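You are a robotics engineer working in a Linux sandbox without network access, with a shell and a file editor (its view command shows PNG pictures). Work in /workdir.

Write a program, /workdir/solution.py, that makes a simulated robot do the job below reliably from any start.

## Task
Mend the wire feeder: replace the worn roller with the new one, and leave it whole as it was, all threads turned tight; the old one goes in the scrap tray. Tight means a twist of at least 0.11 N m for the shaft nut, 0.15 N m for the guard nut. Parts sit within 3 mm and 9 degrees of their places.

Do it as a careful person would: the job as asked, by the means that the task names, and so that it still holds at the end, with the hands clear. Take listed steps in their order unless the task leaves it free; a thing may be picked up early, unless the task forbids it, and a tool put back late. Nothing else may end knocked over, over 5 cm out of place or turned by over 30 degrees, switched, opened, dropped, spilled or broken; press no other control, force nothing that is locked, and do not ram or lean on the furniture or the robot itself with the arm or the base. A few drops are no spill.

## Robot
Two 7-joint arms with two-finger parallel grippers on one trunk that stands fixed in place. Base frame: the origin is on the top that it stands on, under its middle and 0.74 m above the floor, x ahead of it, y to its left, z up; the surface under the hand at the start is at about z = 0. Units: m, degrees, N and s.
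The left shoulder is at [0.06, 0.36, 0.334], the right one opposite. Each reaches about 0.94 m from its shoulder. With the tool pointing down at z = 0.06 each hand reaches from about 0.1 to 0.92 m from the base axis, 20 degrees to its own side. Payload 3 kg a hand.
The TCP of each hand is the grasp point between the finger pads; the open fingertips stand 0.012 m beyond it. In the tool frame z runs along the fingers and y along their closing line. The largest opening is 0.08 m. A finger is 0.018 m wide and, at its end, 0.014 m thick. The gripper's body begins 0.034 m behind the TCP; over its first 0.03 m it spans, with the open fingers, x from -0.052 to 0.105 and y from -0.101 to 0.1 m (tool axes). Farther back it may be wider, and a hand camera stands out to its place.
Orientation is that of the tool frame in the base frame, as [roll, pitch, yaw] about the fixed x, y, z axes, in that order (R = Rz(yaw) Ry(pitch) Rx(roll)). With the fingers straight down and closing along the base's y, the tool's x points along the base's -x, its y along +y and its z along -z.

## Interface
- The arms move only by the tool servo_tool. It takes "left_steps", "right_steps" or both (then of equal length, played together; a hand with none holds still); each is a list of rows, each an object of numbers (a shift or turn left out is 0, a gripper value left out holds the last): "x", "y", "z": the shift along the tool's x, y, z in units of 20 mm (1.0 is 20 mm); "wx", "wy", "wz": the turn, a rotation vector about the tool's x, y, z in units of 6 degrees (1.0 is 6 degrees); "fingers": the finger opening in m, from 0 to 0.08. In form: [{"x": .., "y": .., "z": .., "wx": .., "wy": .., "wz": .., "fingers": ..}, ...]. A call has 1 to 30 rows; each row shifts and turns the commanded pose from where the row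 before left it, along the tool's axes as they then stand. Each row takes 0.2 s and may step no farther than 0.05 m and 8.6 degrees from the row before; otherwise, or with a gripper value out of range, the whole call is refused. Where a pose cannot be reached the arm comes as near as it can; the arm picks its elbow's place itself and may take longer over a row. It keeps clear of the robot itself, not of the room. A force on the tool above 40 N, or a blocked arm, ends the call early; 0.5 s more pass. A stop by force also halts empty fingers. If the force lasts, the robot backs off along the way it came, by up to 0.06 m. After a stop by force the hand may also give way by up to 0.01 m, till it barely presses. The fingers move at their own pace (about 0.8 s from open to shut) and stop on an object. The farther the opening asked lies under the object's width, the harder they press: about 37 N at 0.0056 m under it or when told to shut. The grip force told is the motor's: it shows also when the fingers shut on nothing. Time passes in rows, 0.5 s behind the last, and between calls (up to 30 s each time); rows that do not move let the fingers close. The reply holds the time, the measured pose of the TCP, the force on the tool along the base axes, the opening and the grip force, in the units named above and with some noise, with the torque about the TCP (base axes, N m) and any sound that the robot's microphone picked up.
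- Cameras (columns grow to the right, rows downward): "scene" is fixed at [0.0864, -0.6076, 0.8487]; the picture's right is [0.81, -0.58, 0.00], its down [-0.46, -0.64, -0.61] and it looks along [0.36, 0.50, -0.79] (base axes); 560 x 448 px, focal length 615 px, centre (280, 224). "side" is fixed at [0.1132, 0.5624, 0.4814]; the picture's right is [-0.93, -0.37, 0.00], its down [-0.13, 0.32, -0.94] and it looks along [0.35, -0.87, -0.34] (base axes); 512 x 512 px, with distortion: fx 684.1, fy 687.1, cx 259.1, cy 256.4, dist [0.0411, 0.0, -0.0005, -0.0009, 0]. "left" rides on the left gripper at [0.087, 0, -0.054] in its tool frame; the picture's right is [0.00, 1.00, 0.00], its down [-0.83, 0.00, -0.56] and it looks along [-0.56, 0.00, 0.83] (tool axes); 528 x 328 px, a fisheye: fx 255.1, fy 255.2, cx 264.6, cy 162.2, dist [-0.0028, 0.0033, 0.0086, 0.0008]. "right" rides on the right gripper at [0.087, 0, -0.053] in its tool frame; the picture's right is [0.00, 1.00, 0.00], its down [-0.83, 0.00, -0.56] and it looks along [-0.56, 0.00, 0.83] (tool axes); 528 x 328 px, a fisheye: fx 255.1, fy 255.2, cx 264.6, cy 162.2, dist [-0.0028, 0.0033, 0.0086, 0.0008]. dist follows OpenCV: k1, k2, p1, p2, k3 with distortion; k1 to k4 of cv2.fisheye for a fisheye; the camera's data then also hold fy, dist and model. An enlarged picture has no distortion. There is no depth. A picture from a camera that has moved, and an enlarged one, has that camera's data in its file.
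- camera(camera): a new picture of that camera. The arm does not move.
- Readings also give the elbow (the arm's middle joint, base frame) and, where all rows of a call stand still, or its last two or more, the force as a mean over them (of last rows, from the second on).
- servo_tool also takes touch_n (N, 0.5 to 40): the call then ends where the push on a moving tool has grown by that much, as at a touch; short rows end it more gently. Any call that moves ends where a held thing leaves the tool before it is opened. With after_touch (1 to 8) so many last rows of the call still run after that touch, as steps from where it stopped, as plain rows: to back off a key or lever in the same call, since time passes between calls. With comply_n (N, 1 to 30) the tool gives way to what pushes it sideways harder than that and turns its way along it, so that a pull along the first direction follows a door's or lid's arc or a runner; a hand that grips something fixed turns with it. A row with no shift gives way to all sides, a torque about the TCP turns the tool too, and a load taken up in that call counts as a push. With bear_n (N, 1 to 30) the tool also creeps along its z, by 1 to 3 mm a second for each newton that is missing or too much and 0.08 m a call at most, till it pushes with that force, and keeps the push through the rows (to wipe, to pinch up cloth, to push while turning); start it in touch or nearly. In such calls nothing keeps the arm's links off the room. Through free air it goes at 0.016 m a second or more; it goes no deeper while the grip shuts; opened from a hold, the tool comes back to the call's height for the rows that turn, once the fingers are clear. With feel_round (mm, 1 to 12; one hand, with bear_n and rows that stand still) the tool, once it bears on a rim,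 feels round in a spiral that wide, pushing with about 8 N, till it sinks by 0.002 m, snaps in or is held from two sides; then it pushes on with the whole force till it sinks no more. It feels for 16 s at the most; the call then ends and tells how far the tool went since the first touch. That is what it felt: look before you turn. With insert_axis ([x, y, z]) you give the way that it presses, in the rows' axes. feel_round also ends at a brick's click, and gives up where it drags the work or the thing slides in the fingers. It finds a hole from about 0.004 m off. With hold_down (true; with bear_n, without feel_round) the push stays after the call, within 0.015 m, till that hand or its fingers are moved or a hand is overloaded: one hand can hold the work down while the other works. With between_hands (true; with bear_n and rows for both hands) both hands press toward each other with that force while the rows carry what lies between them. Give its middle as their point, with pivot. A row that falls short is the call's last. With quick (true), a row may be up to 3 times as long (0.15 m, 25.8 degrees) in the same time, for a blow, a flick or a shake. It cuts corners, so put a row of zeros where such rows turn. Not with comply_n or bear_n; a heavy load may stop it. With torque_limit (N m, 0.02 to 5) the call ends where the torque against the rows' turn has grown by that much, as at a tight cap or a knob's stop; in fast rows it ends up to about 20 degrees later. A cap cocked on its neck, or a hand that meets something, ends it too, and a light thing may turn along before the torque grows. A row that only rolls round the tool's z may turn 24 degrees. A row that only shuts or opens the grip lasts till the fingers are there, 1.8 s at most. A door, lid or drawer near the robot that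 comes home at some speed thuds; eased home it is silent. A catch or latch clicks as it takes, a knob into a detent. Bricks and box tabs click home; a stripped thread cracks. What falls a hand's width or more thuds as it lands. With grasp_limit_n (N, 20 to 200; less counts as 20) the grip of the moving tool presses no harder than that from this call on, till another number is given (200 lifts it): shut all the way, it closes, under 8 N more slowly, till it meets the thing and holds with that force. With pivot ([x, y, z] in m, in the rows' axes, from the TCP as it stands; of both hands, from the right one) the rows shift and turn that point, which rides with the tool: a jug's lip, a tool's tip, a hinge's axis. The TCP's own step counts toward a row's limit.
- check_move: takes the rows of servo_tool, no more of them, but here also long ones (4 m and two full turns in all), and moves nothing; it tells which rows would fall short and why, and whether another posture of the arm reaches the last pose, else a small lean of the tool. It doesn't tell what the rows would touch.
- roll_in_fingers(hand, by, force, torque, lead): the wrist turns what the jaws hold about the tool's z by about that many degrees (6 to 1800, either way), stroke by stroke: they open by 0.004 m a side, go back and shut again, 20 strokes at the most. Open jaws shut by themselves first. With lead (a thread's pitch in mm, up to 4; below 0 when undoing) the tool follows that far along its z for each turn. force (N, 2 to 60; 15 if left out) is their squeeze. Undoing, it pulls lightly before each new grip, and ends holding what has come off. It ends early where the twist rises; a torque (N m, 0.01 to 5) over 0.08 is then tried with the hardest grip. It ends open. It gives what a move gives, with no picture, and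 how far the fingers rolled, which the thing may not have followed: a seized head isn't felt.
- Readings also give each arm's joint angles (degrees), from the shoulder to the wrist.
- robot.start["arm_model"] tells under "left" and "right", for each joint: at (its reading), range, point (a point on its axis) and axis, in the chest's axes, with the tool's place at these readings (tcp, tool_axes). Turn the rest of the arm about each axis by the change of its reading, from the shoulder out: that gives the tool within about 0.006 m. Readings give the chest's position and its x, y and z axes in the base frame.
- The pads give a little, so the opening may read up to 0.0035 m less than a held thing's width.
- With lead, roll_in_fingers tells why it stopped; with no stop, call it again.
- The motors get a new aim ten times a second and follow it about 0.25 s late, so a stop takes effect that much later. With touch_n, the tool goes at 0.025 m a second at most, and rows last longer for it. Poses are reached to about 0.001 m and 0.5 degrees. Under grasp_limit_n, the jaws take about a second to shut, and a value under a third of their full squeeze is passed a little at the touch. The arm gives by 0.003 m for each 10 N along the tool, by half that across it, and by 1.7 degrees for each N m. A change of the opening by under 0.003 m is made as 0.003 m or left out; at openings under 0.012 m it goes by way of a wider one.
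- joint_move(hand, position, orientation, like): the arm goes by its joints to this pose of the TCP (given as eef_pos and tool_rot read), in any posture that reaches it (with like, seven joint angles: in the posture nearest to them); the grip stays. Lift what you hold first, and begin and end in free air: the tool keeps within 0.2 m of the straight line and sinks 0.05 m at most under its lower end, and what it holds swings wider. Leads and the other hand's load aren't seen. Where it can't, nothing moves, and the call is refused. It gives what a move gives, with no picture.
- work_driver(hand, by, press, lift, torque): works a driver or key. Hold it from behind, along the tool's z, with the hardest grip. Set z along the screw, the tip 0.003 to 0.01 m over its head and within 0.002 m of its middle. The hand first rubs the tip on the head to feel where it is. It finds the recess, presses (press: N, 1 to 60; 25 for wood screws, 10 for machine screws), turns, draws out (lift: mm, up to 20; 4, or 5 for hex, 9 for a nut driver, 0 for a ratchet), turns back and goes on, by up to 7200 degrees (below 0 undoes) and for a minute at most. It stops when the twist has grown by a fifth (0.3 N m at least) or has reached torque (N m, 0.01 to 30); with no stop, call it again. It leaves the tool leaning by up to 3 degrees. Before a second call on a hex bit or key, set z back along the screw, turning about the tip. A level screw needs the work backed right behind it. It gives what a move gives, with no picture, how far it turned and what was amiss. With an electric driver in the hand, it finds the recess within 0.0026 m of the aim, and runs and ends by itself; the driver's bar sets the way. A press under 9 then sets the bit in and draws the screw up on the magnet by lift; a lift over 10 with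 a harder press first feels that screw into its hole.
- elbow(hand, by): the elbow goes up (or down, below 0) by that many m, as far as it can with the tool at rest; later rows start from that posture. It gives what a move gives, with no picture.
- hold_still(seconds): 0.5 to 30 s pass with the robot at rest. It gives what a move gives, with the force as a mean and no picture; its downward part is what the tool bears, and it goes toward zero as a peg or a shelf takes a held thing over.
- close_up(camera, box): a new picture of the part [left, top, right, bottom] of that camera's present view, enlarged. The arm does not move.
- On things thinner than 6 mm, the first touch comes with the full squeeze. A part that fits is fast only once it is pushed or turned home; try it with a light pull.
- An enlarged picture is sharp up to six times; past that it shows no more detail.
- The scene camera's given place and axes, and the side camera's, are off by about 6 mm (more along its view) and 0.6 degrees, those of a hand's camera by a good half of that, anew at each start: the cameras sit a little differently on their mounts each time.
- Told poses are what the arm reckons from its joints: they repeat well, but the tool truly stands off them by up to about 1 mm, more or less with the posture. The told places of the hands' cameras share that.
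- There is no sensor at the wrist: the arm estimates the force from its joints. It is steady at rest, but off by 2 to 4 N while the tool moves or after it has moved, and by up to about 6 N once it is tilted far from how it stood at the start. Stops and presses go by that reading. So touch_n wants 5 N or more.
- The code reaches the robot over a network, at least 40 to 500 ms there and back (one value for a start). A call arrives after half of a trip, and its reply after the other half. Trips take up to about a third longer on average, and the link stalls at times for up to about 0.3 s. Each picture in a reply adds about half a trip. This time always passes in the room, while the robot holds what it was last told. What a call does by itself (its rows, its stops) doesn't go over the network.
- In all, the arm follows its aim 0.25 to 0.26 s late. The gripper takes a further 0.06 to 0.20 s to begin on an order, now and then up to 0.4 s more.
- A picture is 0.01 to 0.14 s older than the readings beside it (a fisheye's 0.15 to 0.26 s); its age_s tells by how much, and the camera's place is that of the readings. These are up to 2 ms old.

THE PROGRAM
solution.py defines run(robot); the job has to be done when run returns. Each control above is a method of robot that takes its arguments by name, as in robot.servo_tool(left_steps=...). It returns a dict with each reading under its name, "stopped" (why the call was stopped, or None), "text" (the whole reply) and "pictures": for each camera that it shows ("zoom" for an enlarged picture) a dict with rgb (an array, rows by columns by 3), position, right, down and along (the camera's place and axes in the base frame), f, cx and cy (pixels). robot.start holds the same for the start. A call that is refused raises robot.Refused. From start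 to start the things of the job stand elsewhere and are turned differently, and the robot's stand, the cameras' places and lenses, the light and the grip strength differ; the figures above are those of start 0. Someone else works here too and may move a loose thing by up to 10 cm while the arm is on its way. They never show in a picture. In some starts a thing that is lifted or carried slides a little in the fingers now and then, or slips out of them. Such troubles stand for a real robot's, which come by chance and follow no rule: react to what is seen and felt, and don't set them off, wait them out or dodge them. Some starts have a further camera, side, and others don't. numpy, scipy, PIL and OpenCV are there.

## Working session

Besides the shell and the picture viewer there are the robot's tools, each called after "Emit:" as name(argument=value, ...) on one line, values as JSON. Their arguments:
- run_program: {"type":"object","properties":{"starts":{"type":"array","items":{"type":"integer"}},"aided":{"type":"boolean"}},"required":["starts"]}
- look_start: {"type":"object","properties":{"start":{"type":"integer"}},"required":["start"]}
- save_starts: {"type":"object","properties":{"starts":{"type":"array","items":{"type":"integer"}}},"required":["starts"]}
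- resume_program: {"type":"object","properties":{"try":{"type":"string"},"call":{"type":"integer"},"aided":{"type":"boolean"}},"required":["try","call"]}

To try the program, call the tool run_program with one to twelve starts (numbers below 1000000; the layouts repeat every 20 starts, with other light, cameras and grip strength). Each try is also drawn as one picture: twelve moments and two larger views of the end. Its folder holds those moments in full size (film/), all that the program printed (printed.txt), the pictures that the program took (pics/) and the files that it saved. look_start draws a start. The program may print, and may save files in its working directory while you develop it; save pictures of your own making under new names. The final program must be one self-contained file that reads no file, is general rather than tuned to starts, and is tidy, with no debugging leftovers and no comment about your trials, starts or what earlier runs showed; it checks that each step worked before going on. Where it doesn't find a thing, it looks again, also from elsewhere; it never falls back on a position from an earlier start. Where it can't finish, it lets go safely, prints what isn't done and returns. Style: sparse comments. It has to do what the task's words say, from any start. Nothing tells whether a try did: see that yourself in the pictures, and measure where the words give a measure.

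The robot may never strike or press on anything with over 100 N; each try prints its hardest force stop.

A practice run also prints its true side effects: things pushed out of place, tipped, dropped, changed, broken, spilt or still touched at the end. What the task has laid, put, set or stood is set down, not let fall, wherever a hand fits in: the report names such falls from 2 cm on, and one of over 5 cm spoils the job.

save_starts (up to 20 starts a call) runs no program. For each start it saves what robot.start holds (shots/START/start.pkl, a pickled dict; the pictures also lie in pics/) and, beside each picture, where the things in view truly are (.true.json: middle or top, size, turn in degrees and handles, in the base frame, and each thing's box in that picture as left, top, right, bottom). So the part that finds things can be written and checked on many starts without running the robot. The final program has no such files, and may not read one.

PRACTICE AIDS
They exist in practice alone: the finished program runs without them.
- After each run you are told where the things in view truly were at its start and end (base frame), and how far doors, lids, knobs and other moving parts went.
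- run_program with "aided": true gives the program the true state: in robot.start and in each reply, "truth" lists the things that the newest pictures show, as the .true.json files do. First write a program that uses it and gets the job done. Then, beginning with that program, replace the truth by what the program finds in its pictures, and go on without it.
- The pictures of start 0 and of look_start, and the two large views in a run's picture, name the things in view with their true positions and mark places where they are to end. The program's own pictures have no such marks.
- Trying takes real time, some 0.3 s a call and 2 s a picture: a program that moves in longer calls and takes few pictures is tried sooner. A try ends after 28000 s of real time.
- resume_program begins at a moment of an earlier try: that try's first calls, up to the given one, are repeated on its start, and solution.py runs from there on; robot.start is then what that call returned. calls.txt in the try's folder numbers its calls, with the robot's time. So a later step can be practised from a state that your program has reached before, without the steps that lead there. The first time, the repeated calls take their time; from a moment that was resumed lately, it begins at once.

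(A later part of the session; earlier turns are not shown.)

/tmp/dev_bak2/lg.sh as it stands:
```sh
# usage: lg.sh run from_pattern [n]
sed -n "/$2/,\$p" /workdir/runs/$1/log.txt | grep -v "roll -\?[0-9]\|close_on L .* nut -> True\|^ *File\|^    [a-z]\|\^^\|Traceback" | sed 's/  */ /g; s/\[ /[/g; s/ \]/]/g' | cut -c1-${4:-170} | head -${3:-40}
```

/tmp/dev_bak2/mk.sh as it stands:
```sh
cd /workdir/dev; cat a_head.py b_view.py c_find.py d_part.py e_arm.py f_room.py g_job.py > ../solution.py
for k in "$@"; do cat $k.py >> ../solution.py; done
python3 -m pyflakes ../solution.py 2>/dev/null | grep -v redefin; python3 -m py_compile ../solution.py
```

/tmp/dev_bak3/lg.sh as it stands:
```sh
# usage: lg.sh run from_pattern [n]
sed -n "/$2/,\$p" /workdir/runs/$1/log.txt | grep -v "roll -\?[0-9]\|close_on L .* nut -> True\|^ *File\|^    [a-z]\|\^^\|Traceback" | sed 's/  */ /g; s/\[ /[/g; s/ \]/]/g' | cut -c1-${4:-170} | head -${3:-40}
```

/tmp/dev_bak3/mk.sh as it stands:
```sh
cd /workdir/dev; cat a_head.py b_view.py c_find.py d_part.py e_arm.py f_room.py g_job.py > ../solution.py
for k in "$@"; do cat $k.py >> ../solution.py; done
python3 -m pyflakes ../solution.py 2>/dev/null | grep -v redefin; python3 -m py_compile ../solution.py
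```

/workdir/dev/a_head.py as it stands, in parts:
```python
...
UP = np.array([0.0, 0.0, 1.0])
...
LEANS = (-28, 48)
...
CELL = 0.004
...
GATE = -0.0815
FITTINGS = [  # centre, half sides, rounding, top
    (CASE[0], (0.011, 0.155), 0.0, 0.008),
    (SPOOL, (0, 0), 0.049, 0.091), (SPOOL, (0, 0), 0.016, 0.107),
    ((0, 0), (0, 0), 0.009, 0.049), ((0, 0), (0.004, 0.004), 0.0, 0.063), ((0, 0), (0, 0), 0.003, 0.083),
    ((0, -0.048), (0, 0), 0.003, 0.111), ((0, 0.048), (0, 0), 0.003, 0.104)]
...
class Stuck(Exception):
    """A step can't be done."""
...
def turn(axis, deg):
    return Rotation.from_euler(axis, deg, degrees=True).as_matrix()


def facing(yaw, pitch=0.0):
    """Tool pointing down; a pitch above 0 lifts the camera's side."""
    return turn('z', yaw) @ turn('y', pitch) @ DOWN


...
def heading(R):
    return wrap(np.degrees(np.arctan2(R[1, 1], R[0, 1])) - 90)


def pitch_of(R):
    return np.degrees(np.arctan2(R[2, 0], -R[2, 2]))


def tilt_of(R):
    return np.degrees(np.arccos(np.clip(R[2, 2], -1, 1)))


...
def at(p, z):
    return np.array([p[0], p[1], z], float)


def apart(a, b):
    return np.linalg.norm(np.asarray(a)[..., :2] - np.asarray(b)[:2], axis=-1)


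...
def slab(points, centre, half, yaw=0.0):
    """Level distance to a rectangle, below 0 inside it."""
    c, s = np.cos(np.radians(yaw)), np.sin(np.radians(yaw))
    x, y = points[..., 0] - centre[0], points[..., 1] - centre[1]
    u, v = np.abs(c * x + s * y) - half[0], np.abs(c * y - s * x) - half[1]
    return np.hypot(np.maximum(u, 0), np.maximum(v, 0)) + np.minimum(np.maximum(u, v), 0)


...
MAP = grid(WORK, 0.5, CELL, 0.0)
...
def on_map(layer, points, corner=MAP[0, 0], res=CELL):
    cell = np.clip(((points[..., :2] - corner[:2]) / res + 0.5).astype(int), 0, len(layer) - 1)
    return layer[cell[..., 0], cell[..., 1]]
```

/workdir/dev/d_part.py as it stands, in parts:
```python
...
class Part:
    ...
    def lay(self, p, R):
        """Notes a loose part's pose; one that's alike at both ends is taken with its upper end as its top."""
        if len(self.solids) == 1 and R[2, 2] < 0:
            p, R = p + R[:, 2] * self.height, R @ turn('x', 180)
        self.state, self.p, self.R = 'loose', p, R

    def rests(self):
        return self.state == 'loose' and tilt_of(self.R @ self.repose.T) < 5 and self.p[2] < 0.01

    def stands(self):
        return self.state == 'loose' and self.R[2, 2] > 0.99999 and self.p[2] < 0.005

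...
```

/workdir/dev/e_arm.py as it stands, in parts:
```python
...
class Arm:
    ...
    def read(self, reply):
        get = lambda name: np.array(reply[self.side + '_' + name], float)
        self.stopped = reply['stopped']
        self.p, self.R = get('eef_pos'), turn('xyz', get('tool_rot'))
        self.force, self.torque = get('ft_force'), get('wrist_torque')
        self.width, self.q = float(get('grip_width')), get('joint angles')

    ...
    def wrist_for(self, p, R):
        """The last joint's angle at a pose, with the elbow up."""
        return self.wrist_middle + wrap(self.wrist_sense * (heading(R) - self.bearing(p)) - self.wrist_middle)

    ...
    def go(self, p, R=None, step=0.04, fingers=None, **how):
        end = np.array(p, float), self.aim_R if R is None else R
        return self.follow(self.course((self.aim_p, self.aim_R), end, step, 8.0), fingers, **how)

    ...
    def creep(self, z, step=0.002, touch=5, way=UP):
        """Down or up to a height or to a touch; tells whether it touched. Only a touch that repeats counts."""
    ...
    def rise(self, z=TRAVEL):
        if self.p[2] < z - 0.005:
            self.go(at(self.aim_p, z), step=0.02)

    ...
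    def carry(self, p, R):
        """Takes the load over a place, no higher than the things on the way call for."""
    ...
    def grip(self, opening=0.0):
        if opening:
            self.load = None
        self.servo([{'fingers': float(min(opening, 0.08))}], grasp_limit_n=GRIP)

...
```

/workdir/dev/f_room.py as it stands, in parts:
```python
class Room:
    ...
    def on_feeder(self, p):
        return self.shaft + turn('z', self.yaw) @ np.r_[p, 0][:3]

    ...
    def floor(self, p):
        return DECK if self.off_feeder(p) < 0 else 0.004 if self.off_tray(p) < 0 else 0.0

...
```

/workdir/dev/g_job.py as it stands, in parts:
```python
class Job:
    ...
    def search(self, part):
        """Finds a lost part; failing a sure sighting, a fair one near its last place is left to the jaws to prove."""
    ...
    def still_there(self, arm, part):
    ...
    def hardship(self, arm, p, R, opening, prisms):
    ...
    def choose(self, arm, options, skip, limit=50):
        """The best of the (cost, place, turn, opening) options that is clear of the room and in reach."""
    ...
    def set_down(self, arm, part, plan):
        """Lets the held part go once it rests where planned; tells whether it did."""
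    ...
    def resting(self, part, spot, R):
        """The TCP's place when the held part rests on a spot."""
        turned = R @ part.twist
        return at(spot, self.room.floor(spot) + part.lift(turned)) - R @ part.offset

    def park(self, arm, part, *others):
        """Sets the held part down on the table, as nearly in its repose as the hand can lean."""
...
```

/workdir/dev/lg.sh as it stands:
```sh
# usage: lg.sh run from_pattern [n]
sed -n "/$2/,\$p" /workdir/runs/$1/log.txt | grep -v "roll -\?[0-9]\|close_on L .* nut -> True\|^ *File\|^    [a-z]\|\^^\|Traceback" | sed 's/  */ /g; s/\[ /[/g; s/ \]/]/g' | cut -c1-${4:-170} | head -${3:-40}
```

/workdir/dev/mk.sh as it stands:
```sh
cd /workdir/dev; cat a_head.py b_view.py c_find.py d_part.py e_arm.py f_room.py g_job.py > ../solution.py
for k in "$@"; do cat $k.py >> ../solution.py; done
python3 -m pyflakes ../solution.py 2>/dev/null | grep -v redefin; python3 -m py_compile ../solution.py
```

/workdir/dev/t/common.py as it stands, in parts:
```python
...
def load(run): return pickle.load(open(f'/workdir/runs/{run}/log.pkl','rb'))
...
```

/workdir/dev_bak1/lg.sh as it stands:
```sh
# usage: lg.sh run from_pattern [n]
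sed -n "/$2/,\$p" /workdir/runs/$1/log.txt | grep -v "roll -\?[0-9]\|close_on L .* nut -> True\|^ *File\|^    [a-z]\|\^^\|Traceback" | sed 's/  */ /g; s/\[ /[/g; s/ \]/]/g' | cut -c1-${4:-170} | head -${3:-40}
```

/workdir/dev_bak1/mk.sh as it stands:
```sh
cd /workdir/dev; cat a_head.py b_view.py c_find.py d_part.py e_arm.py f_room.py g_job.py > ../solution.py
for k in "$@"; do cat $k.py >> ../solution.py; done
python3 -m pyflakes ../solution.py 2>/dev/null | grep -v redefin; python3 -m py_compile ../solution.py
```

```bash
cd /workdir; for r in 409 406 401; do echo == $r; bash dev/lg.sh 049_start$r "> remove yoke" 18 190 | sed '/remove shaft nut/,$d' | grep -v creep; bash dev/lg.sh 049_start$r "> fit yoke" 24 190 | sed '/> fit guard/,$d'; done
```

```text
== 409
 192.5 > remove yoke #113
 192.5 > pick L yoke #113
 192.5 choose L [104] yoke -> ([395.8 -179.6 79.9] y180/p-12 0.0800)
 201.9 close_on L yoke -> True | tcp [395.3 -179.3 80.7] F [0.5 -0.8 -1.4] w 0.0693 | est [394.5 -179.6 45.] -0 t0 held true [395 -179 60] y-90.0 t0
 210.3 draw_up L yoke -> None | tcp [397.6 -179.4 108.3] F [-1.1 1.8 -2.1] w 0.0693 | est [394.5 -179.6 45.] -0 t0 held true [397 -179 88] y-90.0 t0
 210.3 pick -> True | tcp [397.6 -179.4 108.3] F [-1.1 1.8 -2.1] w 0.0693 | est [394.5 -179.6 45.] -0 t0 held true [397 -179 88] y-90.0 t0
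 210.3 > park L yoke #123
 210.3 choose L [2] yoke 4 -> None
 210.3 choose L [2] yoke 4 -> None
 210.3 choose L [2] yoke 4 -> ([268.1 118.1 22.7] y180/p46 0.0800)
 214.6 carry [268.1 118.1 22.7] y180/p46 -> True | tcp [267.9 116.7 170.4] F [-0.4 1.5 -0.9] w 0.0693
 226.2 set_down L yoke ([268.1 118.1 22.7] y180/p46 0.0800) -> True | tcp [268.8 116.7 168.9] F [1.1 4. -2.6] w 0.08 | est [298.3 118.3 2.2] -0 t58 loose true [284 119 10] y-90.0 t58
 716.0 > fit yoke #432
 716.0 > pick L yoke #432
 716.0 choose L [96] yoke -> ([269.5 118.4 21.8] y180/p46 0.0800)
 723.3 still_there L yoke -> True | tcp [269.6 119.2 81.4] F [-0.4 1.2 0.5] w 0.08 | est [298.3 118.3 2.2] -0 t58 loose true [284 119 10] y-90.0 t58
 728.1 creep 0.0218 -> False | tcp [269.7 118.4 20.8] F [-0.8 2.7 -1.] w 0.08
 729.7 close_on L yoke -> True | tcp [269.6 118.5 20.8] F [-0.5 2.6 -0.8] w 0.0693 | est [298.3 118.3 2.2] -0 t58 held true [284 119 10] y-90.0 t58
 729.7 pick -> True | tcp [269.6 118.5 20.8] F [-0.5 2.6 -0.8] w 0.0693 | est [298.3 118.3 2.2] -0 t58 held true [284 119 10] y-90.0 t58
 729.7 > slide_on L yoke #439
 729.7 choose L [1] yoke -> ([395. -179.6 79.2] y180/p-12 0.0780)
 737.6 carry [396. -179.6 111.2] y180/p-12 -> True | tcp [395.2 -179.9 125.7] F [-2. 3.1 -1.6] w 0.0693
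 740.6 creep 0.1002 -> False | tcp [396.1 -180. 100.] F [-2.3 1.3 -1.9] w 0.0693
 744.2 creep 0.0752 -> True | tcp [395.5 -180.2 95.2] F [-1.6 1.2 0.1] w 0.0693
 748.1 #448 servo_tool STOP stopped in row 5 (left hand): it sank and bears again, or is held from two sides; the commanded pose is now the measured one
 748.1 slide_on -> True | tcp [395.7 -179.5 78.7] F [-0.3 1.6 0.4] w 0.0693 | est [298.3 118.3 2.2] -0 t58 held true [395 -180 60] y-90.0 t0
 758.5 creep 0.0980 -> False | tcp [395.8 -179.5 97.5] F [-0.9 0.5 0.8] w 0.0
 761.9 creep 0.0830 -> True | tcp [395.8 -180. 87.9] F [-0.5 0.9 -0.3] w 0.0
 763.5 height_of L yoke -> -0.0001 | tcp [395. -179.5 170.5] F [-1.1 2.3 -2.2] w 0.0 | est [394.5 -179.6 45.] -0 t0 seated true [395 -180 60] y-90.0 t0
== 406
 180.7 > remove yoke #101
 180.7 > pick L yoke #101
 180.7 choose L [104] yoke -> ([396.2 -130.6 79.9] y-180/p-12 0.0800)
 190.1 close_on L yoke -> True | tcp [395.9 -130.4 80.] F [-0.1 0.6 0.] w 0.0694 | est [394.9 -130.6 45.] 0 t0 held true [394 -130 60] y-90.0 t0
 198.1 draw_up L yoke -> None | tcp [398.3 -130.2 109.] F [-0.7 0.3 -2.6] w 0.0694 | est [394.9 -130.6 45.] 0 t0 held true [397 -130 89] y-90.0 t0
 198.1 pick -> True | tcp [398.3 -130.2 109.] F [-0.7 0.3 -2.6] w 0.0694 | est [394.9 -130.6 45.] 0 t0 held true [397 -130 89] y-90.0 t0
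 198.1 > park L yoke #111
 198.1 choose L [2] yoke 4 -> None
 198.1 choose L [2] yoke 4 -> None
 198.1 choose L [2] yoke 4 -> ([220.8 -154.1 22.4] y-180/p46 0.0800)
 203.0 carry [220.8 -154.1 22.4] y-180/p46 -> True | tcp [222. -154.8 55.5] F [0.5 -1. 0.5] w 0.0694
 213.8 set_down L yoke ([220.8 -154.1 22.4] y-180/p46 0.0800) -> True | tcp [221.6 -153.8 169.4] F [-0.8 -1.8 1.3] w 0.08 | est [250.3 -154.3 2.1] 0 t58 loose true [237 -154 10] y-90.0 t58
 603.9 > fit yoke #363
 603.9 > pick L yoke #363
 603.9 choose L [96] yoke -> ([226. -154.4 23.5] y0/p2 0.0800)
 609.8 still_there L yoke -> True | tcp [226.4 -154.4 83.4] F [-0.6 0.4 -0.7] w 0.08 | est [250.3 -154.3 2.1] 0 t58 loose true [237 -154 10] y-90.0 t58
 614.2 creep 0.0235 -> False | tcp [225.4 -154.1 23.1] F [1.1 0.5 -0.7] w 0.08
 615.7 close_on L yoke -> True | tcp [225.5 -154.1 23.1] F [1. 0.4 -0.5] w 0.0698 | est [250.3 -154.3 2.1] 0 t58 held true [237 -154 10] y-90.0 t58
 615.7 pick -> True | tcp [225.5 -154.1 23.1] F [1. 0.4 -0.5] w 0.0698 | est [250.3 -154.3 2.1] 0 t58 held true [237 -154 10] y-90.0 t58
 615.7 > slide_on L yoke #370
 615.7 choose L [1] yoke -> None
 615.7 slide_on -> False | tcp [225.5 -154.1 23.1] F [1. 0.4 -0.5] w 0.0698 | est [250.3 -154.3 2.1] 0 t58 held true [237 -154 10] y-90.0 t58
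 615.7 > park L yoke #370
 615.7 choose L [2] yoke 4 -> ([201.1 -162.1 24.] y0/p2 0.0800)
 617.5 carry [201.1 -162.1 24.] y0/p2 -> True | tcp [200.3 -162.2 55.2] F [-0.4 0.9 -1.8] w 0.0698
 619.6 creep 0.0360 -> False | tcp [200.7 -162.2 36.1] F [0.5 -0.8 -1.8] w 0.0698
 624.8 creep 0.0160 -> True | tcp [200.6 -162.1 22.9] F [-0.4 -0.1 -0.5] w 0.0698
 627.9 set_down L yoke ([201.1 -162.1 24.] y0/p2 0.0800) -> True | tcp [199.5 -162.7 170.1] F [-0.5 -0.4 -1.8] w 0.0797 | est [225.4 -162.1 1.9] 0 t58 loose true [212 -162 10] y-90.0 t58
 629.6 > pick L yoke #379
 629.6 choose L [96] yoke -> ([201.1 -162.1 23.3] y0/p2 0.0800)
 634.0 still_there L yoke -> True | tcp [201. -161.8 83.2] F [-0.7 -0.7 -1.2] w 0.0797 | est [225.4 -162.1 1.9] 0 t58 loose true [212 -162 10] y-90.0 t58
 638.1 creep 0.0233 -> False | tcp [200. -162.1 23.9] F [0.6 -0.3 -0.7] w 0.0797
 639.8 close_on L yoke -> True | tcp [200.1 -161.8 24.] F [0.9 0. -0.5] w 0.0694 | est [225.4 -162.1 1.9] 0 t58 held true [212 -161 10] y-90.0 t58
 639.8 pick -> True | tcp [200.1 -161.8 24.] F [0.9 0. -0.5] w 0.0694 | est [225.4 -162.1 1.9] 0 t58 held true [212 -161 10] y-90.0 t58
 639.8 > slide_on L yoke #386
 639.8 choose L [1] yoke -> None
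== 401
 205.7 > remove yoke #104
 205.7 > pick L yoke #104
 205.7 choose L [104] yoke -> ([346.8 -229.4 79.9] y-180/p-12 0.0800)
 218.8 close_on L yoke -> True | tcp [346.3 -229.8 80.] F [-0.8 -0.5 -0.5] w 0.0694 | est [345.5 -229.4 45.] 0 t0 held true [345 -230 60] y-90.0 t0
 223.7 draw_up L yoke -> None | tcp [346.9 -229.7 107.3] F [0.2 -0.4 -1.2] w 0.0694 | est [345.5 -229.4 45.] 0 t0 held true [345 -230 88] y-90.0 t0
 223.7 pick -> True | tcp [346.9 -229.7 107.3] F [0.2 -0.4 -1.2] w 0.0694 | est [345.5 -229.4 45.] 0 t0 held true [345 -230 88] y-90.0 t0
 223.7 > park L yoke #111
 223.7 choose L [2] yoke 4 -> ([177.9 -12.7 22.3] y90/p46 0.0800)
 235.5 swing_to [177.9 -12.7 220.] y90/p46 -> True | tcp [178.3 -12.2 219.7] F [0.4 -1.1 -1.4] w 0.0694
 236.7 carry [177.9 -12.7 22.3] y90/p46 -> True | tcp [177.8 -12.7 169.8] F [-1.2 -0.5 -1.] w 0.0694
 243.2 #121 servo_tool STOP stopped in row 8 (left hand): the arm was blocked (forearm on something outside); the commanded pose is now the measured one
 244.4 #122 servo_tool STOP stopped in row 3 (left hand): the arm was blocked (forearm on something outside); the commanded pose is now the measured one
 247.8 set_down L yoke ([177.9 -12.7 22.3] y90/p46 0.0800) -> True | tcp [181.2 -13.9 170.7] F [-0.7 0.1 -1.5] w 0.0799 | est [182.6 -43.7 12.4] -90 t58 loose true [181 -32 10] y175.0 t58
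 677.9 > fit yoke #399
 677.9 > pick L yoke #399
 677.9 choose L [100] yoke -> ([182.2 -16.8 33.2] y-90/p-22 0.0800)
 686.2 creep 0.0332 -> False | tcp [181.7 -18.3 32.9] F [1. 0.7 0.] w 0.0799
 687.9 close_on L yoke -> True | tcp [181.7 -18.3 33.] F [1.2 0.4 0.] w 0.0694 | est [182.6 -43.7 12.4] -90 t58 held true [181 -30 10] y178.0 t58
 687.9 pick -> True | tcp [181.7 -18.3 33.] F [1.2 0.4 0.] w 0.0694 | est [182.6 -43.7 12.4] -90 t58 held true [181 -30 10] y178.0 t58
 687.9 > slide_on L yoke #404
 687.9 choose L [1] yoke -> ([349.6 -229.4 77.5] y0/p36 0.0780)
 697.3 carry [350.6 -229.4 109.5] y0/p36 -> True | tcp [350.3 -230.3 170.3] F [-1.4 0.5 0.6] w 0.0694
 703.7 creep 0.0985 -> True | tcp [351.3 -229.7 107.1] F [-0.5 -0.1 1.4] w 0.0691
 705.1 creep 0.0735 -> True | tcp [351.7 -229.3 107.] F [2. 0. -0.1] w 0.0691
 721.6 creep 0.0735 -> True | tcp [358.7 -229.4 90.6] F [-0.8 -0.6 2.1] w 0.0691
 740.6 creep 0.0735 -> True | tcp [361.4 -228.1 88.1] F [-0.9 -0.2 0.7] w 0.0691
 752.2 creep 0.0985 -> True | tcp [348.8 -229.4 114.3] F [-0.8 1.4 1.6] w 0.0691
 753.6 creep 0.0735 -> True | tcp [348.4 -229.2 114.5] F [0.4 0.1 2.5] w 0.0691
 762.7 creep 0.0735 -> True | tcp [355.3 -231.3 109.5] F [0.2 0.6 2.] w 0.0691
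 771.5 #426 servo_tool STOP stopped in row 5 (left hand): it sank and bears again, or is held from two sides; the commanded pose is now the measured one
 772.8 creep 0.0735 -> True | tcp [360.9 -233.6 88.] F [-2.1 -0.3 1.5] w 0.0691
 796.0 creep 0.0985 -> True | tcp [352.7 -229.5 111.] F [1.4 -0.4 1.7] w 0.0694
 797.5 creep 0.0735 -> True | tcp [353.5 -228.8 110.3] F [0.5 -0.9 0.7] w 0.0694
 805.9 #434 servo_tool STOP stopped in row 5 (left hand): it sank and bears again, or is held from two sides; the commanded pose is now the measured one
 807.3 creep 0.0735 -> True | tcp [362.5 -231. 86.9] F [-1.6 1.7 1.9] w 0.0694
 826.0 creep 0.0735 -> True | tcp [363.2 -231.7 87.2] F [-2.4 0.1 1.7] w 0.0694
 845.0 slide_on -> False | tcp [364.6 -231.5 106.1] F [-2.2 0.3 -0.2] w 0.0694 | est [182.6 -43.7 12.4] -90 t58 held true [343 -231 97] y-91.0 t44
```

```bash
cd /workdir; for d in runs/04[0-9]_*; do python3 - "$d" <<'E'
import sys,re
t=open(sys.argv[1]+'/printed.txt').read().strip()
if 'slip yoke' in t:
    ev=[re.sub(r' +',' ',e).replace('found yoke ','').replace('slip yoke ','S') for e in t.split('; ') if 'yoke' in e and 'Stopped' not in e]
    print(sys.argv[1][5:], ' '.join(ev)[:210], '=>', 'OK' if 'mended' in t else t[t.find('Stopped')+9:][:32])
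E
done
python3 - <<'E'
import pickle,numpy as np,sys
sys.path.insert(0,'/workdir/dev/t')
from gmap import *
R = pickle.load(open('/workdir/dev/t/rooms.pkl', 'rb'))
import cv2
tiles=[]
for s in sorted(R)[:10]:
    im=np.uint8(np.clip(R[s]['table']/0.1,0,1)*200+55*(R[s]['table']>0))
    im=cv2.cvtColor(im,cv2.COLOR_GRAY2BGR)
    for b in ((0.06,-0.36),(0.06,0.36),R[s]['shaft'],R[s]['tray']):
        c=((np.array(b[:2])-MAP[0,0,:2])/CELL).astype(int); cv2.circle(im,(int(c[1]),int(c[0])),4,(0,0,255),-1)
    tiles.append(im[::-1,::-1])
    col=R[s]['table'][int((0.38-MAP[0,0,0])/CELL)]
    print(s,'edge y at x=.38: %.3f'%MAP[0,np.argmax(col>0),1],end='; ')
cv2.imwrite('/workdir/m2.png',np.vstack([np.hstack(tiles[:5]),np.hstack(tiles[5:])]))
E
```

```text
040_start240 inj Sz67 [27 0 45] t0 => the collar is out of reach. Not 
040_start243 inj Sz69 [27 0 45] t0 => OK
040_start249 inj Sz91 [27 0 45] t0 => OK
040_start251 inj Sz92 [30 1 57] t10 inj Sz103 [105 70 29] t174 => the yoke is out of reach. Not do
042_start256 inj Sz111 [145 16 14] t90 => the yoke is out of reach. Not do
042_start260 inj Sz92 [27 0 45] t0 => OK
042_start261 inj Sz100 [ 90 -202 15] t90 inj Sz65 [116 -54 30] t177 inj Sz83 [104 -43 31] t177 [-127 236 32] t176 [-109 44 0] t60 [-114 6 0] t56 => OK
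042_start263 inj Sz64 [28 0 50] t9 => the yoke does not come free. Not
043_start271 Sz71 [27 0 45] t0 => OK
043_start274 inj Sz71 [27 0 45] t0 inj Sz71 [27 0 45] t0 => OK
043_start275 Sz126 [172 -44 1] t14 => the yoke is out of reach. Not do
047_start300 inj Sz90 [27 0 45] t0 inj Sz71 [27 0 45] t0 inj Sz102 [120 -34 32] t85 [119 -71 0] t55 [-142 114 0] t57 => OK
047_start301 inj Sz92 [17 2 65] t20 inj Sz37 [ 104 -120 1] t58 => OK
047_start318 inj Sz112 [92 10 13] t87 => the yoke is out of reach. Not do
047_start319 inj Sz68 [27 0 45] t0 => OK
048_start409 Sz135 [198 72 16] t39 => the yoke is out of reach. Not do
049_start411 Sz135 [109 -20 14] t89 [ 82 -69 13] t87 [-127 250 14] t89 [-62 286 14] t91 [-59 325 31] t173 [-147 250 30] t177 [-85 302 32] t177 [-76 301 31] t178 [-144 249 30] t176 [-85 292 32] t176 => the yoke does not go on. Not don
0 edge y at x=.38: -0.438; 1 edge y at x=.38: -0.546; 2 edge y at x=.38: -0.542; 3 edge y at x=.38: -0.442; 4 edge y at x=.38: -0.446; 5 edge y at x=.38: -0.650; 6 edge y at x=.38: -0.442; 7 edge y at x=.38: -0.650; 8 edge y at x=.38: -0.650; 9 edge y at x=.38: -0.650; 
```

View /workdir/m2.png

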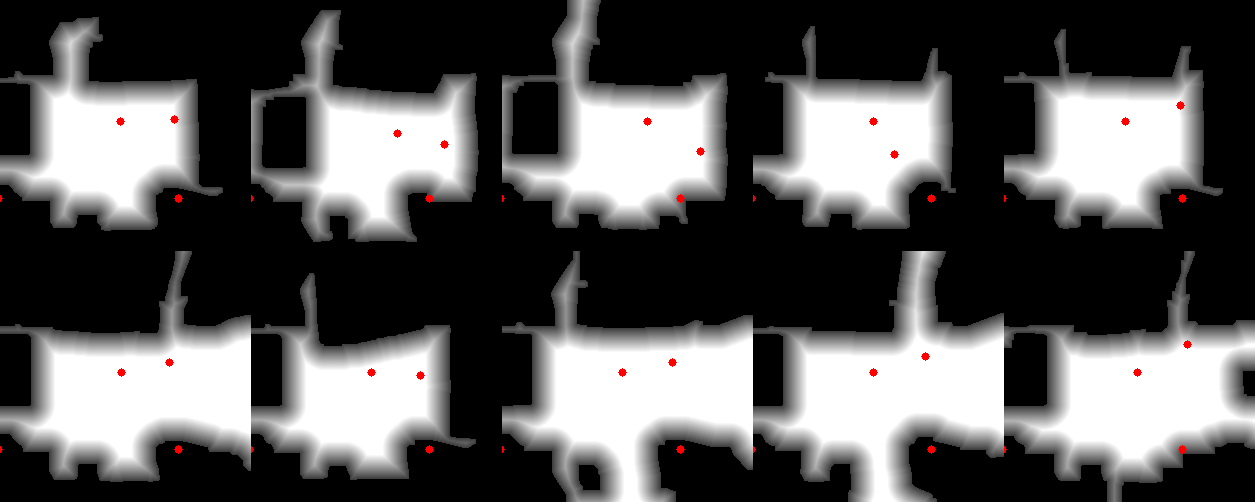

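View /workdir/start0/pics/000_scene.png

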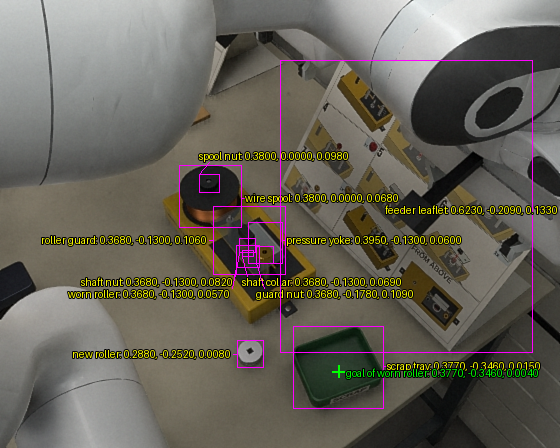

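```bash
cd /workdir; bash dev/lg.sh 049_start411 "> remove yoke" 14 170 | grep -v creep; echo ...; bash dev/lg.sh 049_start411 "> fit yoke" 400 170 | grep "choose.*(\|STOP\|set_down\|fit_pose\|close_on" | sed 's/; the commanded.*//; s/| tcp.*| est/est/' | head -42
```

```text
 202.8 > remove yoke #103
 202.8 > pick L yoke #103
 202.8 choose L [104] yoke -> ([346. -179.1 79.9] y180/p-12 0.0800)
 214.1 close_on L yoke -> True | tcp [345.7 -179.1 79.] F [0.8 0.4 -0.3] w 0.0694 | est [344.8 -179.1 45.] -0 t0 held true [345 -180 60] y-90.0 t0
 218.8 draw_up L yoke -> None | tcp [345.7 -179.5 106.] F [-0.9 2. -2.] w 0.0694 | est [344.8 -179.1 45.] -0 t0 held true [345 -180 87] y-90.0 t0
 218.8 pick -> True | tcp [345.7 -179.5 106.] F [-0.9 2. -2.] w 0.0694 | est [344.8 -179.1 45.] -0 t0 held true [345 -180 87] y-90.0 t0
 218.8 > park L yoke #110
 218.8 choose L [2] yoke 4 -> None
 218.8 choose L [2] yoke 4 -> None
 218.8 choose L [2] yoke 4 -> None
 218.8 choose L [2] yoke 4 -> None
 218.8 choose L [2] yoke 4 -> None
...
 833.6 choose L [1] yoke -> ([457.3 -193.4 44.5] y30/p-20 0.0000 [-30.2 -51.8 0.])
 888.6 fit_pose 3 views 0.50 [415.8 -246.7 14.3] t87 true [417 -250 15] y-83.0 t91
 888.6 choose L [96] yoke -> ([425.9 -245.6 20.9] y6/p15 0.0763)
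 916.3 close_on L yoke -> True est [400.4 -248.4 13.4] 6 t87 held true [416 -248 15] y-83.0 t91
 916.3 choose L [2] yoke 4 -> ([171.4 70. 33.3] y180/p-28 0.0800)
 962.6 fit_pose 3 views 0.63 [174.5 70.8 14.4] t89 true [175 69 15] y91.0 t91
 962.6 set_down L yoke ([171.4 70. 33.3] y180/p-28 0.0800) -> True est [190. 71.1 14.2] -179 t89 loose true [175 69 15
 962.6 choose L [104] yoke -> ([164.8 70.5 20.4] y1/p-11 0.0763)
 994.2 close_on L yoke -> True est [190. 71.1 14.2] -179 t89 held true [175 70 15] y91.0 t91
 994.2 choose L [2] yoke 4 -> ([257.9 110. 31.1] y-90/p48 0.0800)
1039.4 fit_pose 3 views 0.57 [254.9 123.4 14.7] t91 true [256 124 15] y3.0 t91
1039.4 set_down L yoke ([257.9 110. 31.1] y-90/p48 0.0800) -> True est [255.4 107.9 14.8] 92 t91 loose true [256 124 
1039.4 choose L [104] yoke -> ([254.6 130.8 20.4] y-88/p11 0.0763)
1060.5 close_on L yoke -> True est [255.4 107.9 14.8] 92 t91 held true [255 124 15] y3.0 t91
1060.5 choose L [2] yoke 4 -> ([258.1 116.6 29.5] y-90/p48 0.0800)
1093.9 fit_pose 3 views 0.52 [258.5 148.1 15.7] t173 true [258 149 15] y0.0 t180
1093.9 set_down L yoke ([258.1 116.6 29.5] y-90/p48 0.0800) -> True est [258.8 146.1 31.] 90 t173 loose true [258 14
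1093.9 choose L [100] yoke -> ([258.3 143.1 15.9] y-90/p19 0.0763)
1115.0 close_on L yoke -> True est [258.8 146.1 31.] 90 t173 held true [258 149 15] y0.0 t180
1115.0 choose L [2] yoke 4 -> ([173.6 70. 25.6] y180/p-28 0.0800)
1173.4 fit_pose 3 views 0.56 [171.2 71.4 14.6] t177 true [173 70 15] y-93.0 t180
1173.4 set_down L yoke ([173.6 70. 25.6] y180/p-28 0.0800) -> True est [170.4 71.4 30.1] -4 t177 loose true [173 70 15]
1173.4 choose L [96] yoke -> ([171.5 71.4 14.3] y-4/p-3 0.0800)
1203.0 close_on L yoke -> True est [170.4 71.4 30.1] -4 t177 held true [173 71 15] y-93.0 t180
1203.0 choose L [2] yoke 4 -> ([234. 105.9 20.7] y-90/p48 0.0800)
1211.3 #600 servo_tool STOP stopped in row 6 (left hand): the force on the tool passed its limit at 40 N (the readings are from after the stop)
1213.9 #602 servo_tool STOP stopped in row 4 (left hand): the force on the tool passed its limit at 40 N (the readings are from after the stop)
1215.9 #603 servo_tool STOP stopped in row 6 (left hand): the force on the tool passed its limit at 40 N (the readings are from after the stop)
1216.9 #604 servo_tool STOP stopped in row 1 (left hand): the force on the tool passed its limit at 40 N (the readings are from after the stop)
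1251.0 fit_pose 3 views 0.56 [231.2 123.8 16.5] t177 true [232 123 15] y-172.0 t180
1251.0 set_down L yoke ([234. 105.9 20.7] y-90/p48 0.0800) -> True est [232.1 123.5 32.] -82 t177 loose true [232 123 15]
1251.0 choose L [100] yoke -> ([231.6 118.4 17.] y-82/p8 0.0763)
1271.2 close_on L yoke -> True est [232.1 123.5 32.] -82 t177 held true [230 123 15] y-172.0 t180
1271.2 choose L [2] yoke 4 -> ([233.9 100.5 19.5] y-90/p48 0.0800)
1277.8 #635 servo_tool STOP stopped in row 6 (left hand): the force on the tool passed its limit at 40 N (the readings are from after the stop)
1279.5 #636 servo_tool STOP stopped in row 2 (left hand): the force on the tool passed its limit at 40 N (the readings are from after the stop)
1280.8 #637 servo_tool STOP stopped in row 1 (left hand): the force on the tool passed its limit at 40 N (the readings are from after the stop)
1318.7 fit_pose 3 views 0.56 [241. 123.4 15.9] t178 true [240 122 15] y-175.0 t180
1318.7 set_down L yoke ([233.9 100.5 19.5] y-90/p48 0.0800) -> True est [240.9 122.8 31.4] -85 t178 loose true [240 122
1318.7 choose L [96] yoke -> ([241.6 118.1 15.5] y-85/p8 0.0763)
1339.5 close_on L yoke -> True est [240.9 122.8 31.4] -85 t178 held true [241 122 15] y-175.0 t180
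1339.5 choose L [2] yoke 4 -> ([234. 100.9 18.8] y-90/p48 0.0800)
```

```bash
cd /workdir; python3 - <<'E'
import sys
sys.path.insert(0,'/workdir/dev'); from ed import F
with F('a_head') as f:
    f.rep("LEANS = (-28, 48)\n", "LEANS = (-28, 48)\nYOKE_SLANT = -12\n")
    f.rep("GATE = -0.0815\n", "WALL = -0.0515\nGATE = WALL - 0.03\n")
with F('d_part') as f:
    f.rep('''"""A part and where it is. Its frame stands at its foot; it's pinched at its waist; repose is how it rests on a table."""''',
          '''"""A part and where it is. Its frame stands at its foot, it's pinched at its waist, and left alone it reclines."""''')
    f.rep("""        self.points, self.repose = np.concatenate(self.solids), turn('y', -recline)
""", """        self.points, self.recline = np.concatenate(self.solids), recline
""")
    f.rep("self.hand_yaw = 0 if plan and width > plan[1] else -90", "self.hand_yaw = 180 if plan and width > plan[1] else -90")
    f.rep("""    def rests(self):
        return self.state == 'loose' and tilt_of(self.R @ self.repose.T) < 5 and self.p[2] < 0.01

""", "")
    f.rep("return self.state == 'loose' and self.R[2, 2] > 0.99999", "return self.state == 'loose' and not self.recline and self.R[2, 2] > 0.99999")
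with F('f_room') as f:
    f.rep("""    def free_spots(self, arms, part):
""", """    def clearance(self, points, skip):
        \"\"\"Level distance to the nearest thing that stands on the table, the feeder's case aside.\"\"\"
        gaps = [slab(points, c, half, yaw) - r for c, half, yaw, r, _ in self.prisms(skip)[len(FITTINGS):]]
        return np.min([on_map(self.table, points), *gaps], axis=0)

    def free_spots(self, arms, part):
""")
with F('g_job') as f:
    f.rep("""                laid = pitch_of(part.repose @ facing(a, upright))
""", "")
    f.rep("cost += 4 * (part is self.guard and a != part.hand_yaw)", "cost += 4 * bool(part.sides and a != part.hand_yaw)")
    f.rep("""                else:
                    cost += (abs(laid - np.clip(laid, *LEANS)) / 4 + abs(upright) / 30) * (4 if part is self.yoke else 1)
""", """                elif part is self.yoke:
                    cost += abs(pitch - YOKE_SLANT) / 5
                else:
                    cost += abs(upright - np.clip(upright, *LEANS)) / 4 + abs(upright) / 30
""")
    f.rep("if checked or not part.rests() or self.still_there(arm, part):",
          "if checked or not (part.stands() or part is self.yoke) or self.still_there(arm, part):")
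    f.sub('set_down', '''    def set_down(self, arm, part, plan, shove=None):
        """Lets the held part go once it rests where planned; tells whether it did."""
        p, R, opening = plan
        if not arm.carry(p, R) or not arm.go(at(p, min(arm.aim_p[2], p[2] + 0.04)), R, step=0.02):
            return False
        if arm.creep(p[2] + 0.012, step=0.005, touch=8) or not arm.creep(p[2] - 0.008, step=0.001):
            return False
        if shove is not None:
            arm.go(arm.aim_p + UP * 0.001)
            arm.go(arm.aim_p + shove, step=0.001, touch_n=8)
            arm.creep(arm.p[2] - 0.003, step=0.001)
        part.lay(arm.p + arm.R @ part.offset, arm.R @ part.twist)
        arm.grip(opening)
        arm.rise()
        if tilt_of(part.R) < 5 and not part.recline:
            part.lay(at(part.p, self.room.floor(part.p)), turn('z', heading(part.R)))
        elif shove is None:
            self.search(part)
        return True
''')
    f.sub('park', '''    def park(self, arm, part, *others):
        """Sets the held part down on the table, as nearly the way it rests as the hand can lean."""
        best = pitch_of(turn('y', -part.recline) @ part.twist.T)
        spots, prisms = self.room.free_spots({arm, *others}, part), self.room.prisms(part)
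        for pitch in sorted({np.clip(best, *np.multiply(LEANS, k)) for k in (1, 0.7, 0.4, 0)}, key=lambda a: abs(a - best)):
            options = []
            for (rank, (spot, yaw)), a in product(enumerate(spots), part.sides or range(-180, 180, 15)):
                R = facing(yaw + a, pitch)
                cost = abs(arm.wrist_for(spot, R) - arm.wrist_for(arm.p, arm.R)) / 180 + rank * (0.2 if part.recline else 20)
                if part.recline:
                    # The next grip will have to lean toward the part's top.
                    x, y, _ = R @ part.twist[:, 2]
                    cost += min(self.hardship(arm, at(spot, 0.022), facing(np.degrees(np.arctan2(y, x)), 42), 0.08, prisms), 20)
                options.append((cost, self.resting(part, spot, R), R, min(part.width + 0.012, 0.08)))
            for _ in range(4):
                plan = self.choose(arm, options, part)
                if plan is None:
                    break
                if self.set_down(arm, part, plan):
                    return
                options = [option for option in options if apart(option[1], plan[0]) > 0.02]
        raise Stuck(f'there is no room to set the {part.name} down')

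    def turn_aside(self, arm, R):
        """Turns the load beside the feeder rather than over it."""
        p = self.room.on_feeder((GATE - 0.025, 0))
        return arm.carry(p, arm.aim_R) and arm.carry(p, R)

    def prop_up(self, arm, part):
        """Stands a part that would topple with its heavy side against the feeder's case; tells whether it did."""
        room, options = self.room, []
        R = turn('z', room.yaw + 180) @ part.twist.T
        for y in np.arange(-0.042, 0.08, 0.006):
            spot = room.on_feeder((WALL - part.plan[0] - 0.004, y))
            space = room.clearance(spot + part.points @ (R @ part.twist).T, part).min()
            if space > 0.006:
                options.append((200 * max(0.035 - space, 0) + 10 * abs(y), self.resting(part, spot, R), R, 0.08))
        plan = tilt_of(R) > 150 and self.choose(arm, options, part)
        return plan and self.turn_aside(arm, R) and self.set_down(arm, part, plan, turn('z', room.yaw) @ [0.008, 0, 0])
''')
    f.rep("""        elif arm.load:
            self.park(arm, part)

    def fit(""", """        elif arm.load and not (part.recline and self.prop_up(arm, part)):
            self.park(arm, part)

    def fit(""")
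    f.rep("""        if not arm.carry(start, R):
            return False
""", """        if part is self.yoke:
            self.turn_aside(arm, R)
        if not arm.carry(start, R):
            return False
""")
with F('z_dbg') as f:
    f.rep("'locate', 'drag')", "'locate', 'drag', 'prop_up')")
E
bash dev/mk.sh z_dbg
```

```text
(no output)
```

Emit:
run_program(starts=[411,403,401,408], aided=true)

```text
start 411: the program ran to its end; ended at 1198 s after 641 calls; force stops 0; side effects: none; picture: runs/050_start411/film.png
truly, at the start (base frame, m): new roller middle [0.212, -0.236, 0.008], turned -175.0 degrees; shaft collar middle [0.318, -0.18, 0.069], turned -90.0 degrees; pressure yoke middle [0.345, -0.18, 0.06], turned -90.0 degrees; roller guard middle [0.318, -0.18, 0.106], turned -90.0 degrees; shaft nut middle [0.318, -0.18, 0.082], turned -90.0 degrees; guard nut middle [0.318, -0.228, 0.109], turned -90.0 degrees; worn roller middle [0.318, -0.18, 0.057], turned -90.0 degrees; scrap top [0.278, -0.36, 0.004], turned 91.0 degrees; feeder leaflet middle [0.548, -0.065, 0.133], turned -84.0 degrees; scrap tray middle [0.278, -0.36, 0.015], turned 91.0 degrees; spool nut middle [0.33, -0.05, 0.098], turned -90.0 degrees; wire spool middle [0.33, -0.05, 0.068], turned -90.0 degrees; centre disc middle [0.425, 0.22, 0.014], turned 90.0 degrees
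truly, at the end (base frame, m): new roller middle [0.318, -0.18, 0.057], turned 89.0 degrees; shaft collar middle [0.318, -0.18, 0.069], turned -80.0 degrees; pressure yoke middle [0.345, -0.18, 0.06], turned -90.0 degrees; roller guard middle [0.318, -0.18, 0.106], turned -90.0 degrees; shaft nut middle [0.318, -0.18, 0.082], turned -91.0 degrees; guard nut middle [0.318, -0.228, 0.108], turned -175.0 degrees; worn roller middle [0.275, -0.36, 0.012], turned -147.0 degrees; scrap top [0.278, -0.36, 0.004], turned 91.0 degrees; flower leaflet middle [0.589, 0.445, 0.133], turned -90.0 degrees; spoon leaf middle [0.345, 0.282, 0.034], turned -90.0 degrees; petal holder middle [0.425, 0.305, 0.019], turned -90.0 degrees; spoon leaf middle [0.275, 0.282, 0.034], turned -90.0 degrees; flower stand middle [0.31, 0.445, 0.095], turned -90.0 degrees; centre disc middle [0.425, 0.22, 0.014], turned 90.0 degrees; stem parts board middle [0.325, 0.265, 0.011], turned -90.0 degrees; spoon petal middle [0.413, 0.59, 0.049], turned 0.0 degrees
found worn roller [ -42 -180    4] t0; found new roller [ 39 270   0] t0; The feeder is mended.

start 403: the program ran to its end; ended at 889 s after 515 calls; force stops 1, the hardest at 40 N; side effects: none; picture: runs/050_start403/film.png
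truly, at the start (base frame, m): new roller middle [0.383, -0.279, 0.008], turned -130.0 degrees; shaft collar middle [0.368, -0.13, 0.069], turned -90.0 degrees; pressure yoke middle [0.395, -0.13, 0.06], turned -90.0 degrees; roller guard middle [0.368, -0.13, 0.106], turned -90.0 degrees; shaft nut middle [0.368, -0.13, 0.082], turned -90.0 degrees; guard nut middle [0.368, -0.178, 0.109], turned -90.0 degrees; worn roller middle [0.368, -0.13, 0.057], turned -90.0 degrees; scrap top [0.235, -0.213, 0.004], turned 22.0 degrees; spool nut middle [0.38, 0.0, 0.098], turned -90.0 degrees; feeder leaflet middle [0.628, -0.114, 0.133], turned -91.0 degrees; wire spool middle [0.38, 0.0, 0.068], turned -90.0 degrees; centre disc middle [0.475, 0.27, 0.014], turned 90.0 degrees; scrap tray middle [0.235, -0.213, 0.015], turned 22.0 degrees; petal holder middle [0.475, 0.355, 0.019], turned -90.0 degrees
truly, at the end (base frame, m): new roller middle [0.368, -0.13, 0.057], turned -90.0 degrees; shaft collar middle [0.368, -0.129, 0.069], turned -90.0 degrees; pressure yoke middle [0.395, -0.13, 0.06], turned -90.0 degrees; roller guard middle [0.368, -0.13, 0.106], turned -90.0 degrees; shaft nut middle [0.368, -0.13, 0.082], turned 46.0 degrees; guard nut middle [0.368, -0.178, 0.108], turned 97.0 degrees; worn roller middle [0.235, -0.213, 0.012], turned -115.0 degrees; scrap top [0.235, -0.213, 0.004], turned 22.0 degrees; spoon leaf middle [0.395, 0.332, 0.034], turned -90.0 degrees; petal holder middle [0.475, 0.355, 0.019], turned -90.0 degrees; stem sleeve middle [0.265, 0.37, 0.028], turned 90.0 degrees; stem parts board middle [0.375, 0.315, 0.011], turned -90.0 degrees; centre disc middle [0.475, 0.27, 0.014], turned 90.0 degrees; flower leaflet middle [0.639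, 0.495, 0.133], turned -90.0 degrees
The feeder is mended.

start 401: the program ran to its end; ended at 1519 s after 859 calls; force stops 0; side effects: none; picture: runs/050_start401/film.png
truly, at the start (base frame, m): new roller middle [0.208, -0.195, 0.008], turned -112.0 degrees; shaft collar middle [0.318, -0.23, 0.069], turned -90.0 degrees; pressure yoke middle [0.345, -0.23, 0.06], turned -90.0 degrees; roller guard middle [0.318, -0.23, 0.106], turned -90.0 degrees; shaft nut middle [0.318, -0.23, 0.082], turned -90.0 degrees; guard nut middle [0.318, -0.278, 0.109], turned -90.0 degrees; worn roller middle [0.318, -0.23, 0.057], turned -90.0 degrees; scrap top [0.273, -0.419, 0.004], turned -93.0 degrees; feeder leaflet middle [0.58, -0.18, 0.133], turned -94.0 degrees; spool nut middle [0.33, -0.1, 0.098], turned -90.0 degrees; wire spool middle [0.33, -0.1, 0.068], turned -90.0 degrees; scrap tray middle [0.273, -0.419, 0.015], turned -93.0 degrees; centre disc middle [0.425, 0.17, 0.014], turned 90.0 degrees
truly, at the end (base frame, m): new roller middle [0.318, -0.23, 0.057], turned -90.0 degrees; shaft collar middle [0.318, -0.23, 0.069], turned -90.0 degrees; pressure yoke middle [0.168, -0.17, 0.01], turned 90.0 degrees; roller guard middle [0.25, 0.053, 0.011], turned 0.0 degrees; shaft nut middle [0.318, -0.23, 0.082], turned -178.0 degrees; guard nut middle [0.176, -0.099, 0.01], turned -91.0 degrees; worn roller middle [0.37, 0.061, 0.008], turned -135.0 degrees; scrap top [0.273, -0.419, 0.004], turned -93.0 degrees; flower leaflet middle [0.589, 0.395, 0.133], turned -90.0 degrees; spoon petal middle [0.413, 0.54, 0.049], turned 0.0 degrees; spoon leaf middle [0.345, 0.232, 0.034], turned -90.0 degrees; spoon petal middle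 [0.323, 0.54, 0.049], turned 0.0 degrees; flower stand middle [0.31, 0.395, 0.095], turned -90.0 degrees; petal holder middle [0.425, 0.255, 0.019], turned -90.0 degrees; scrap tray middle [0.273, -0.419, 0.015], turned -93.0 degrees; spoon leaf middle [0.275, 0.232, 0.034], turned -90.0 degrees
found yoke [-162  203    2] t59; found yoke [-162   59    0] t57; found yoke [-163   59    0] t56; found yoke [-163   59    0] t56; found yoke [-163   58    0] t57; found yoke [-162   60    0] t56; found yoke [-163   59    0] t56; found yoke [-163   59    0] t57; found yoke [-163   60    0] t57; Stopped: the yoke does not go on. Not done: fit the yoke, fit the guard, fit the guard nut, put the worn roller in the tray.

start 408: the program ran to its end; ended at 1022 s after 574 calls; force stops 0; side effects: none; picture: runs/050_start408/film.png
truly, at the start (base frame, m): new roller middle [0.257, -0.166, 0.008], turned 91.0 degrees; shaft collar middle [0.368, -0.13, 0.069], turned -90.0 degrees; pressure yoke middle [0.395, -0.13, 0.06], turned -90.0 degrees; roller guard middle [0.368, -0.13, 0.106], turned -90.0 degrees; shaft nut middle [0.368, -0.13, 0.082], turned -90.0 degrees; guard nut middle [0.368, -0.178, 0.109], turned -90.0 degrees; worn roller middle [0.368, -0.13, 0.057], turned -90.0 degrees; scrap top [0.43, -0.339, 0.004], turned -88.0 degrees; feeder leaflet middle [0.623, -0.002, 0.133], turned -91.0 degrees; spool nut middle [0.38, 0.0, 0.098], turned -90.0 degrees; wire spool middle [0.38, 0.0, 0.068], turned -90.0 degrees; scrap tray middle [0.43, -0.339, 0.015], turned -88.0 degrees; centre disc middle [0.475, 0.27, 0.014], turned 90.0 degrees
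truly, at the end (base frame, m): new roller middle [0.368, -0.13, 0.057], turned 2.0 degrees; shaft collar middle [0.368, -0.13, 0.069], turned -116.0 degrees; pressure yoke middle [0.395, -0.13, 0.06], turned -90.0 degrees; roller guard middle [0.368, -0.13, 0.106], turned -90.0 degrees; shaft nut middle [0.368, -0.13, 0.082], turned 38.0 degrees; guard nut middle [0.368, -0.178, 0.108], turned 101.0 degrees; worn roller middle [0.428, -0.338, 0.012], turned -29.0 degrees; scrap top [0.43, -0.339, 0.004], turned -88.0 degrees; spoon leaf middle [0.395, 0.332, 0.034], turned -90.0 degrees; spoon leaf middle [0.325, 0.332, 0.034], turned -90.0 degrees; petal holder middle [0.475, 0.355, 0.019], turned -90.0 degrees; stem sleeve middle [0.265, 0.37, 0.028], turned 90.0 degrees; stem sleeve middle [0.265, 0.315, 0.028], turned 90.0 degrees; stem parts board middle [0.375, 0.315, 0.011], turned -90.0 degrees; centre disc middle [0.475, 0.27, 0.014], turned 90.0 degrees; stem sleeve middle [0.265, 0.26, 0.028], turned 90.0 degrees
found worn roller [  60 -207    4] t0; found collar [-225  -48    0] t0; The feeder is mended.
```

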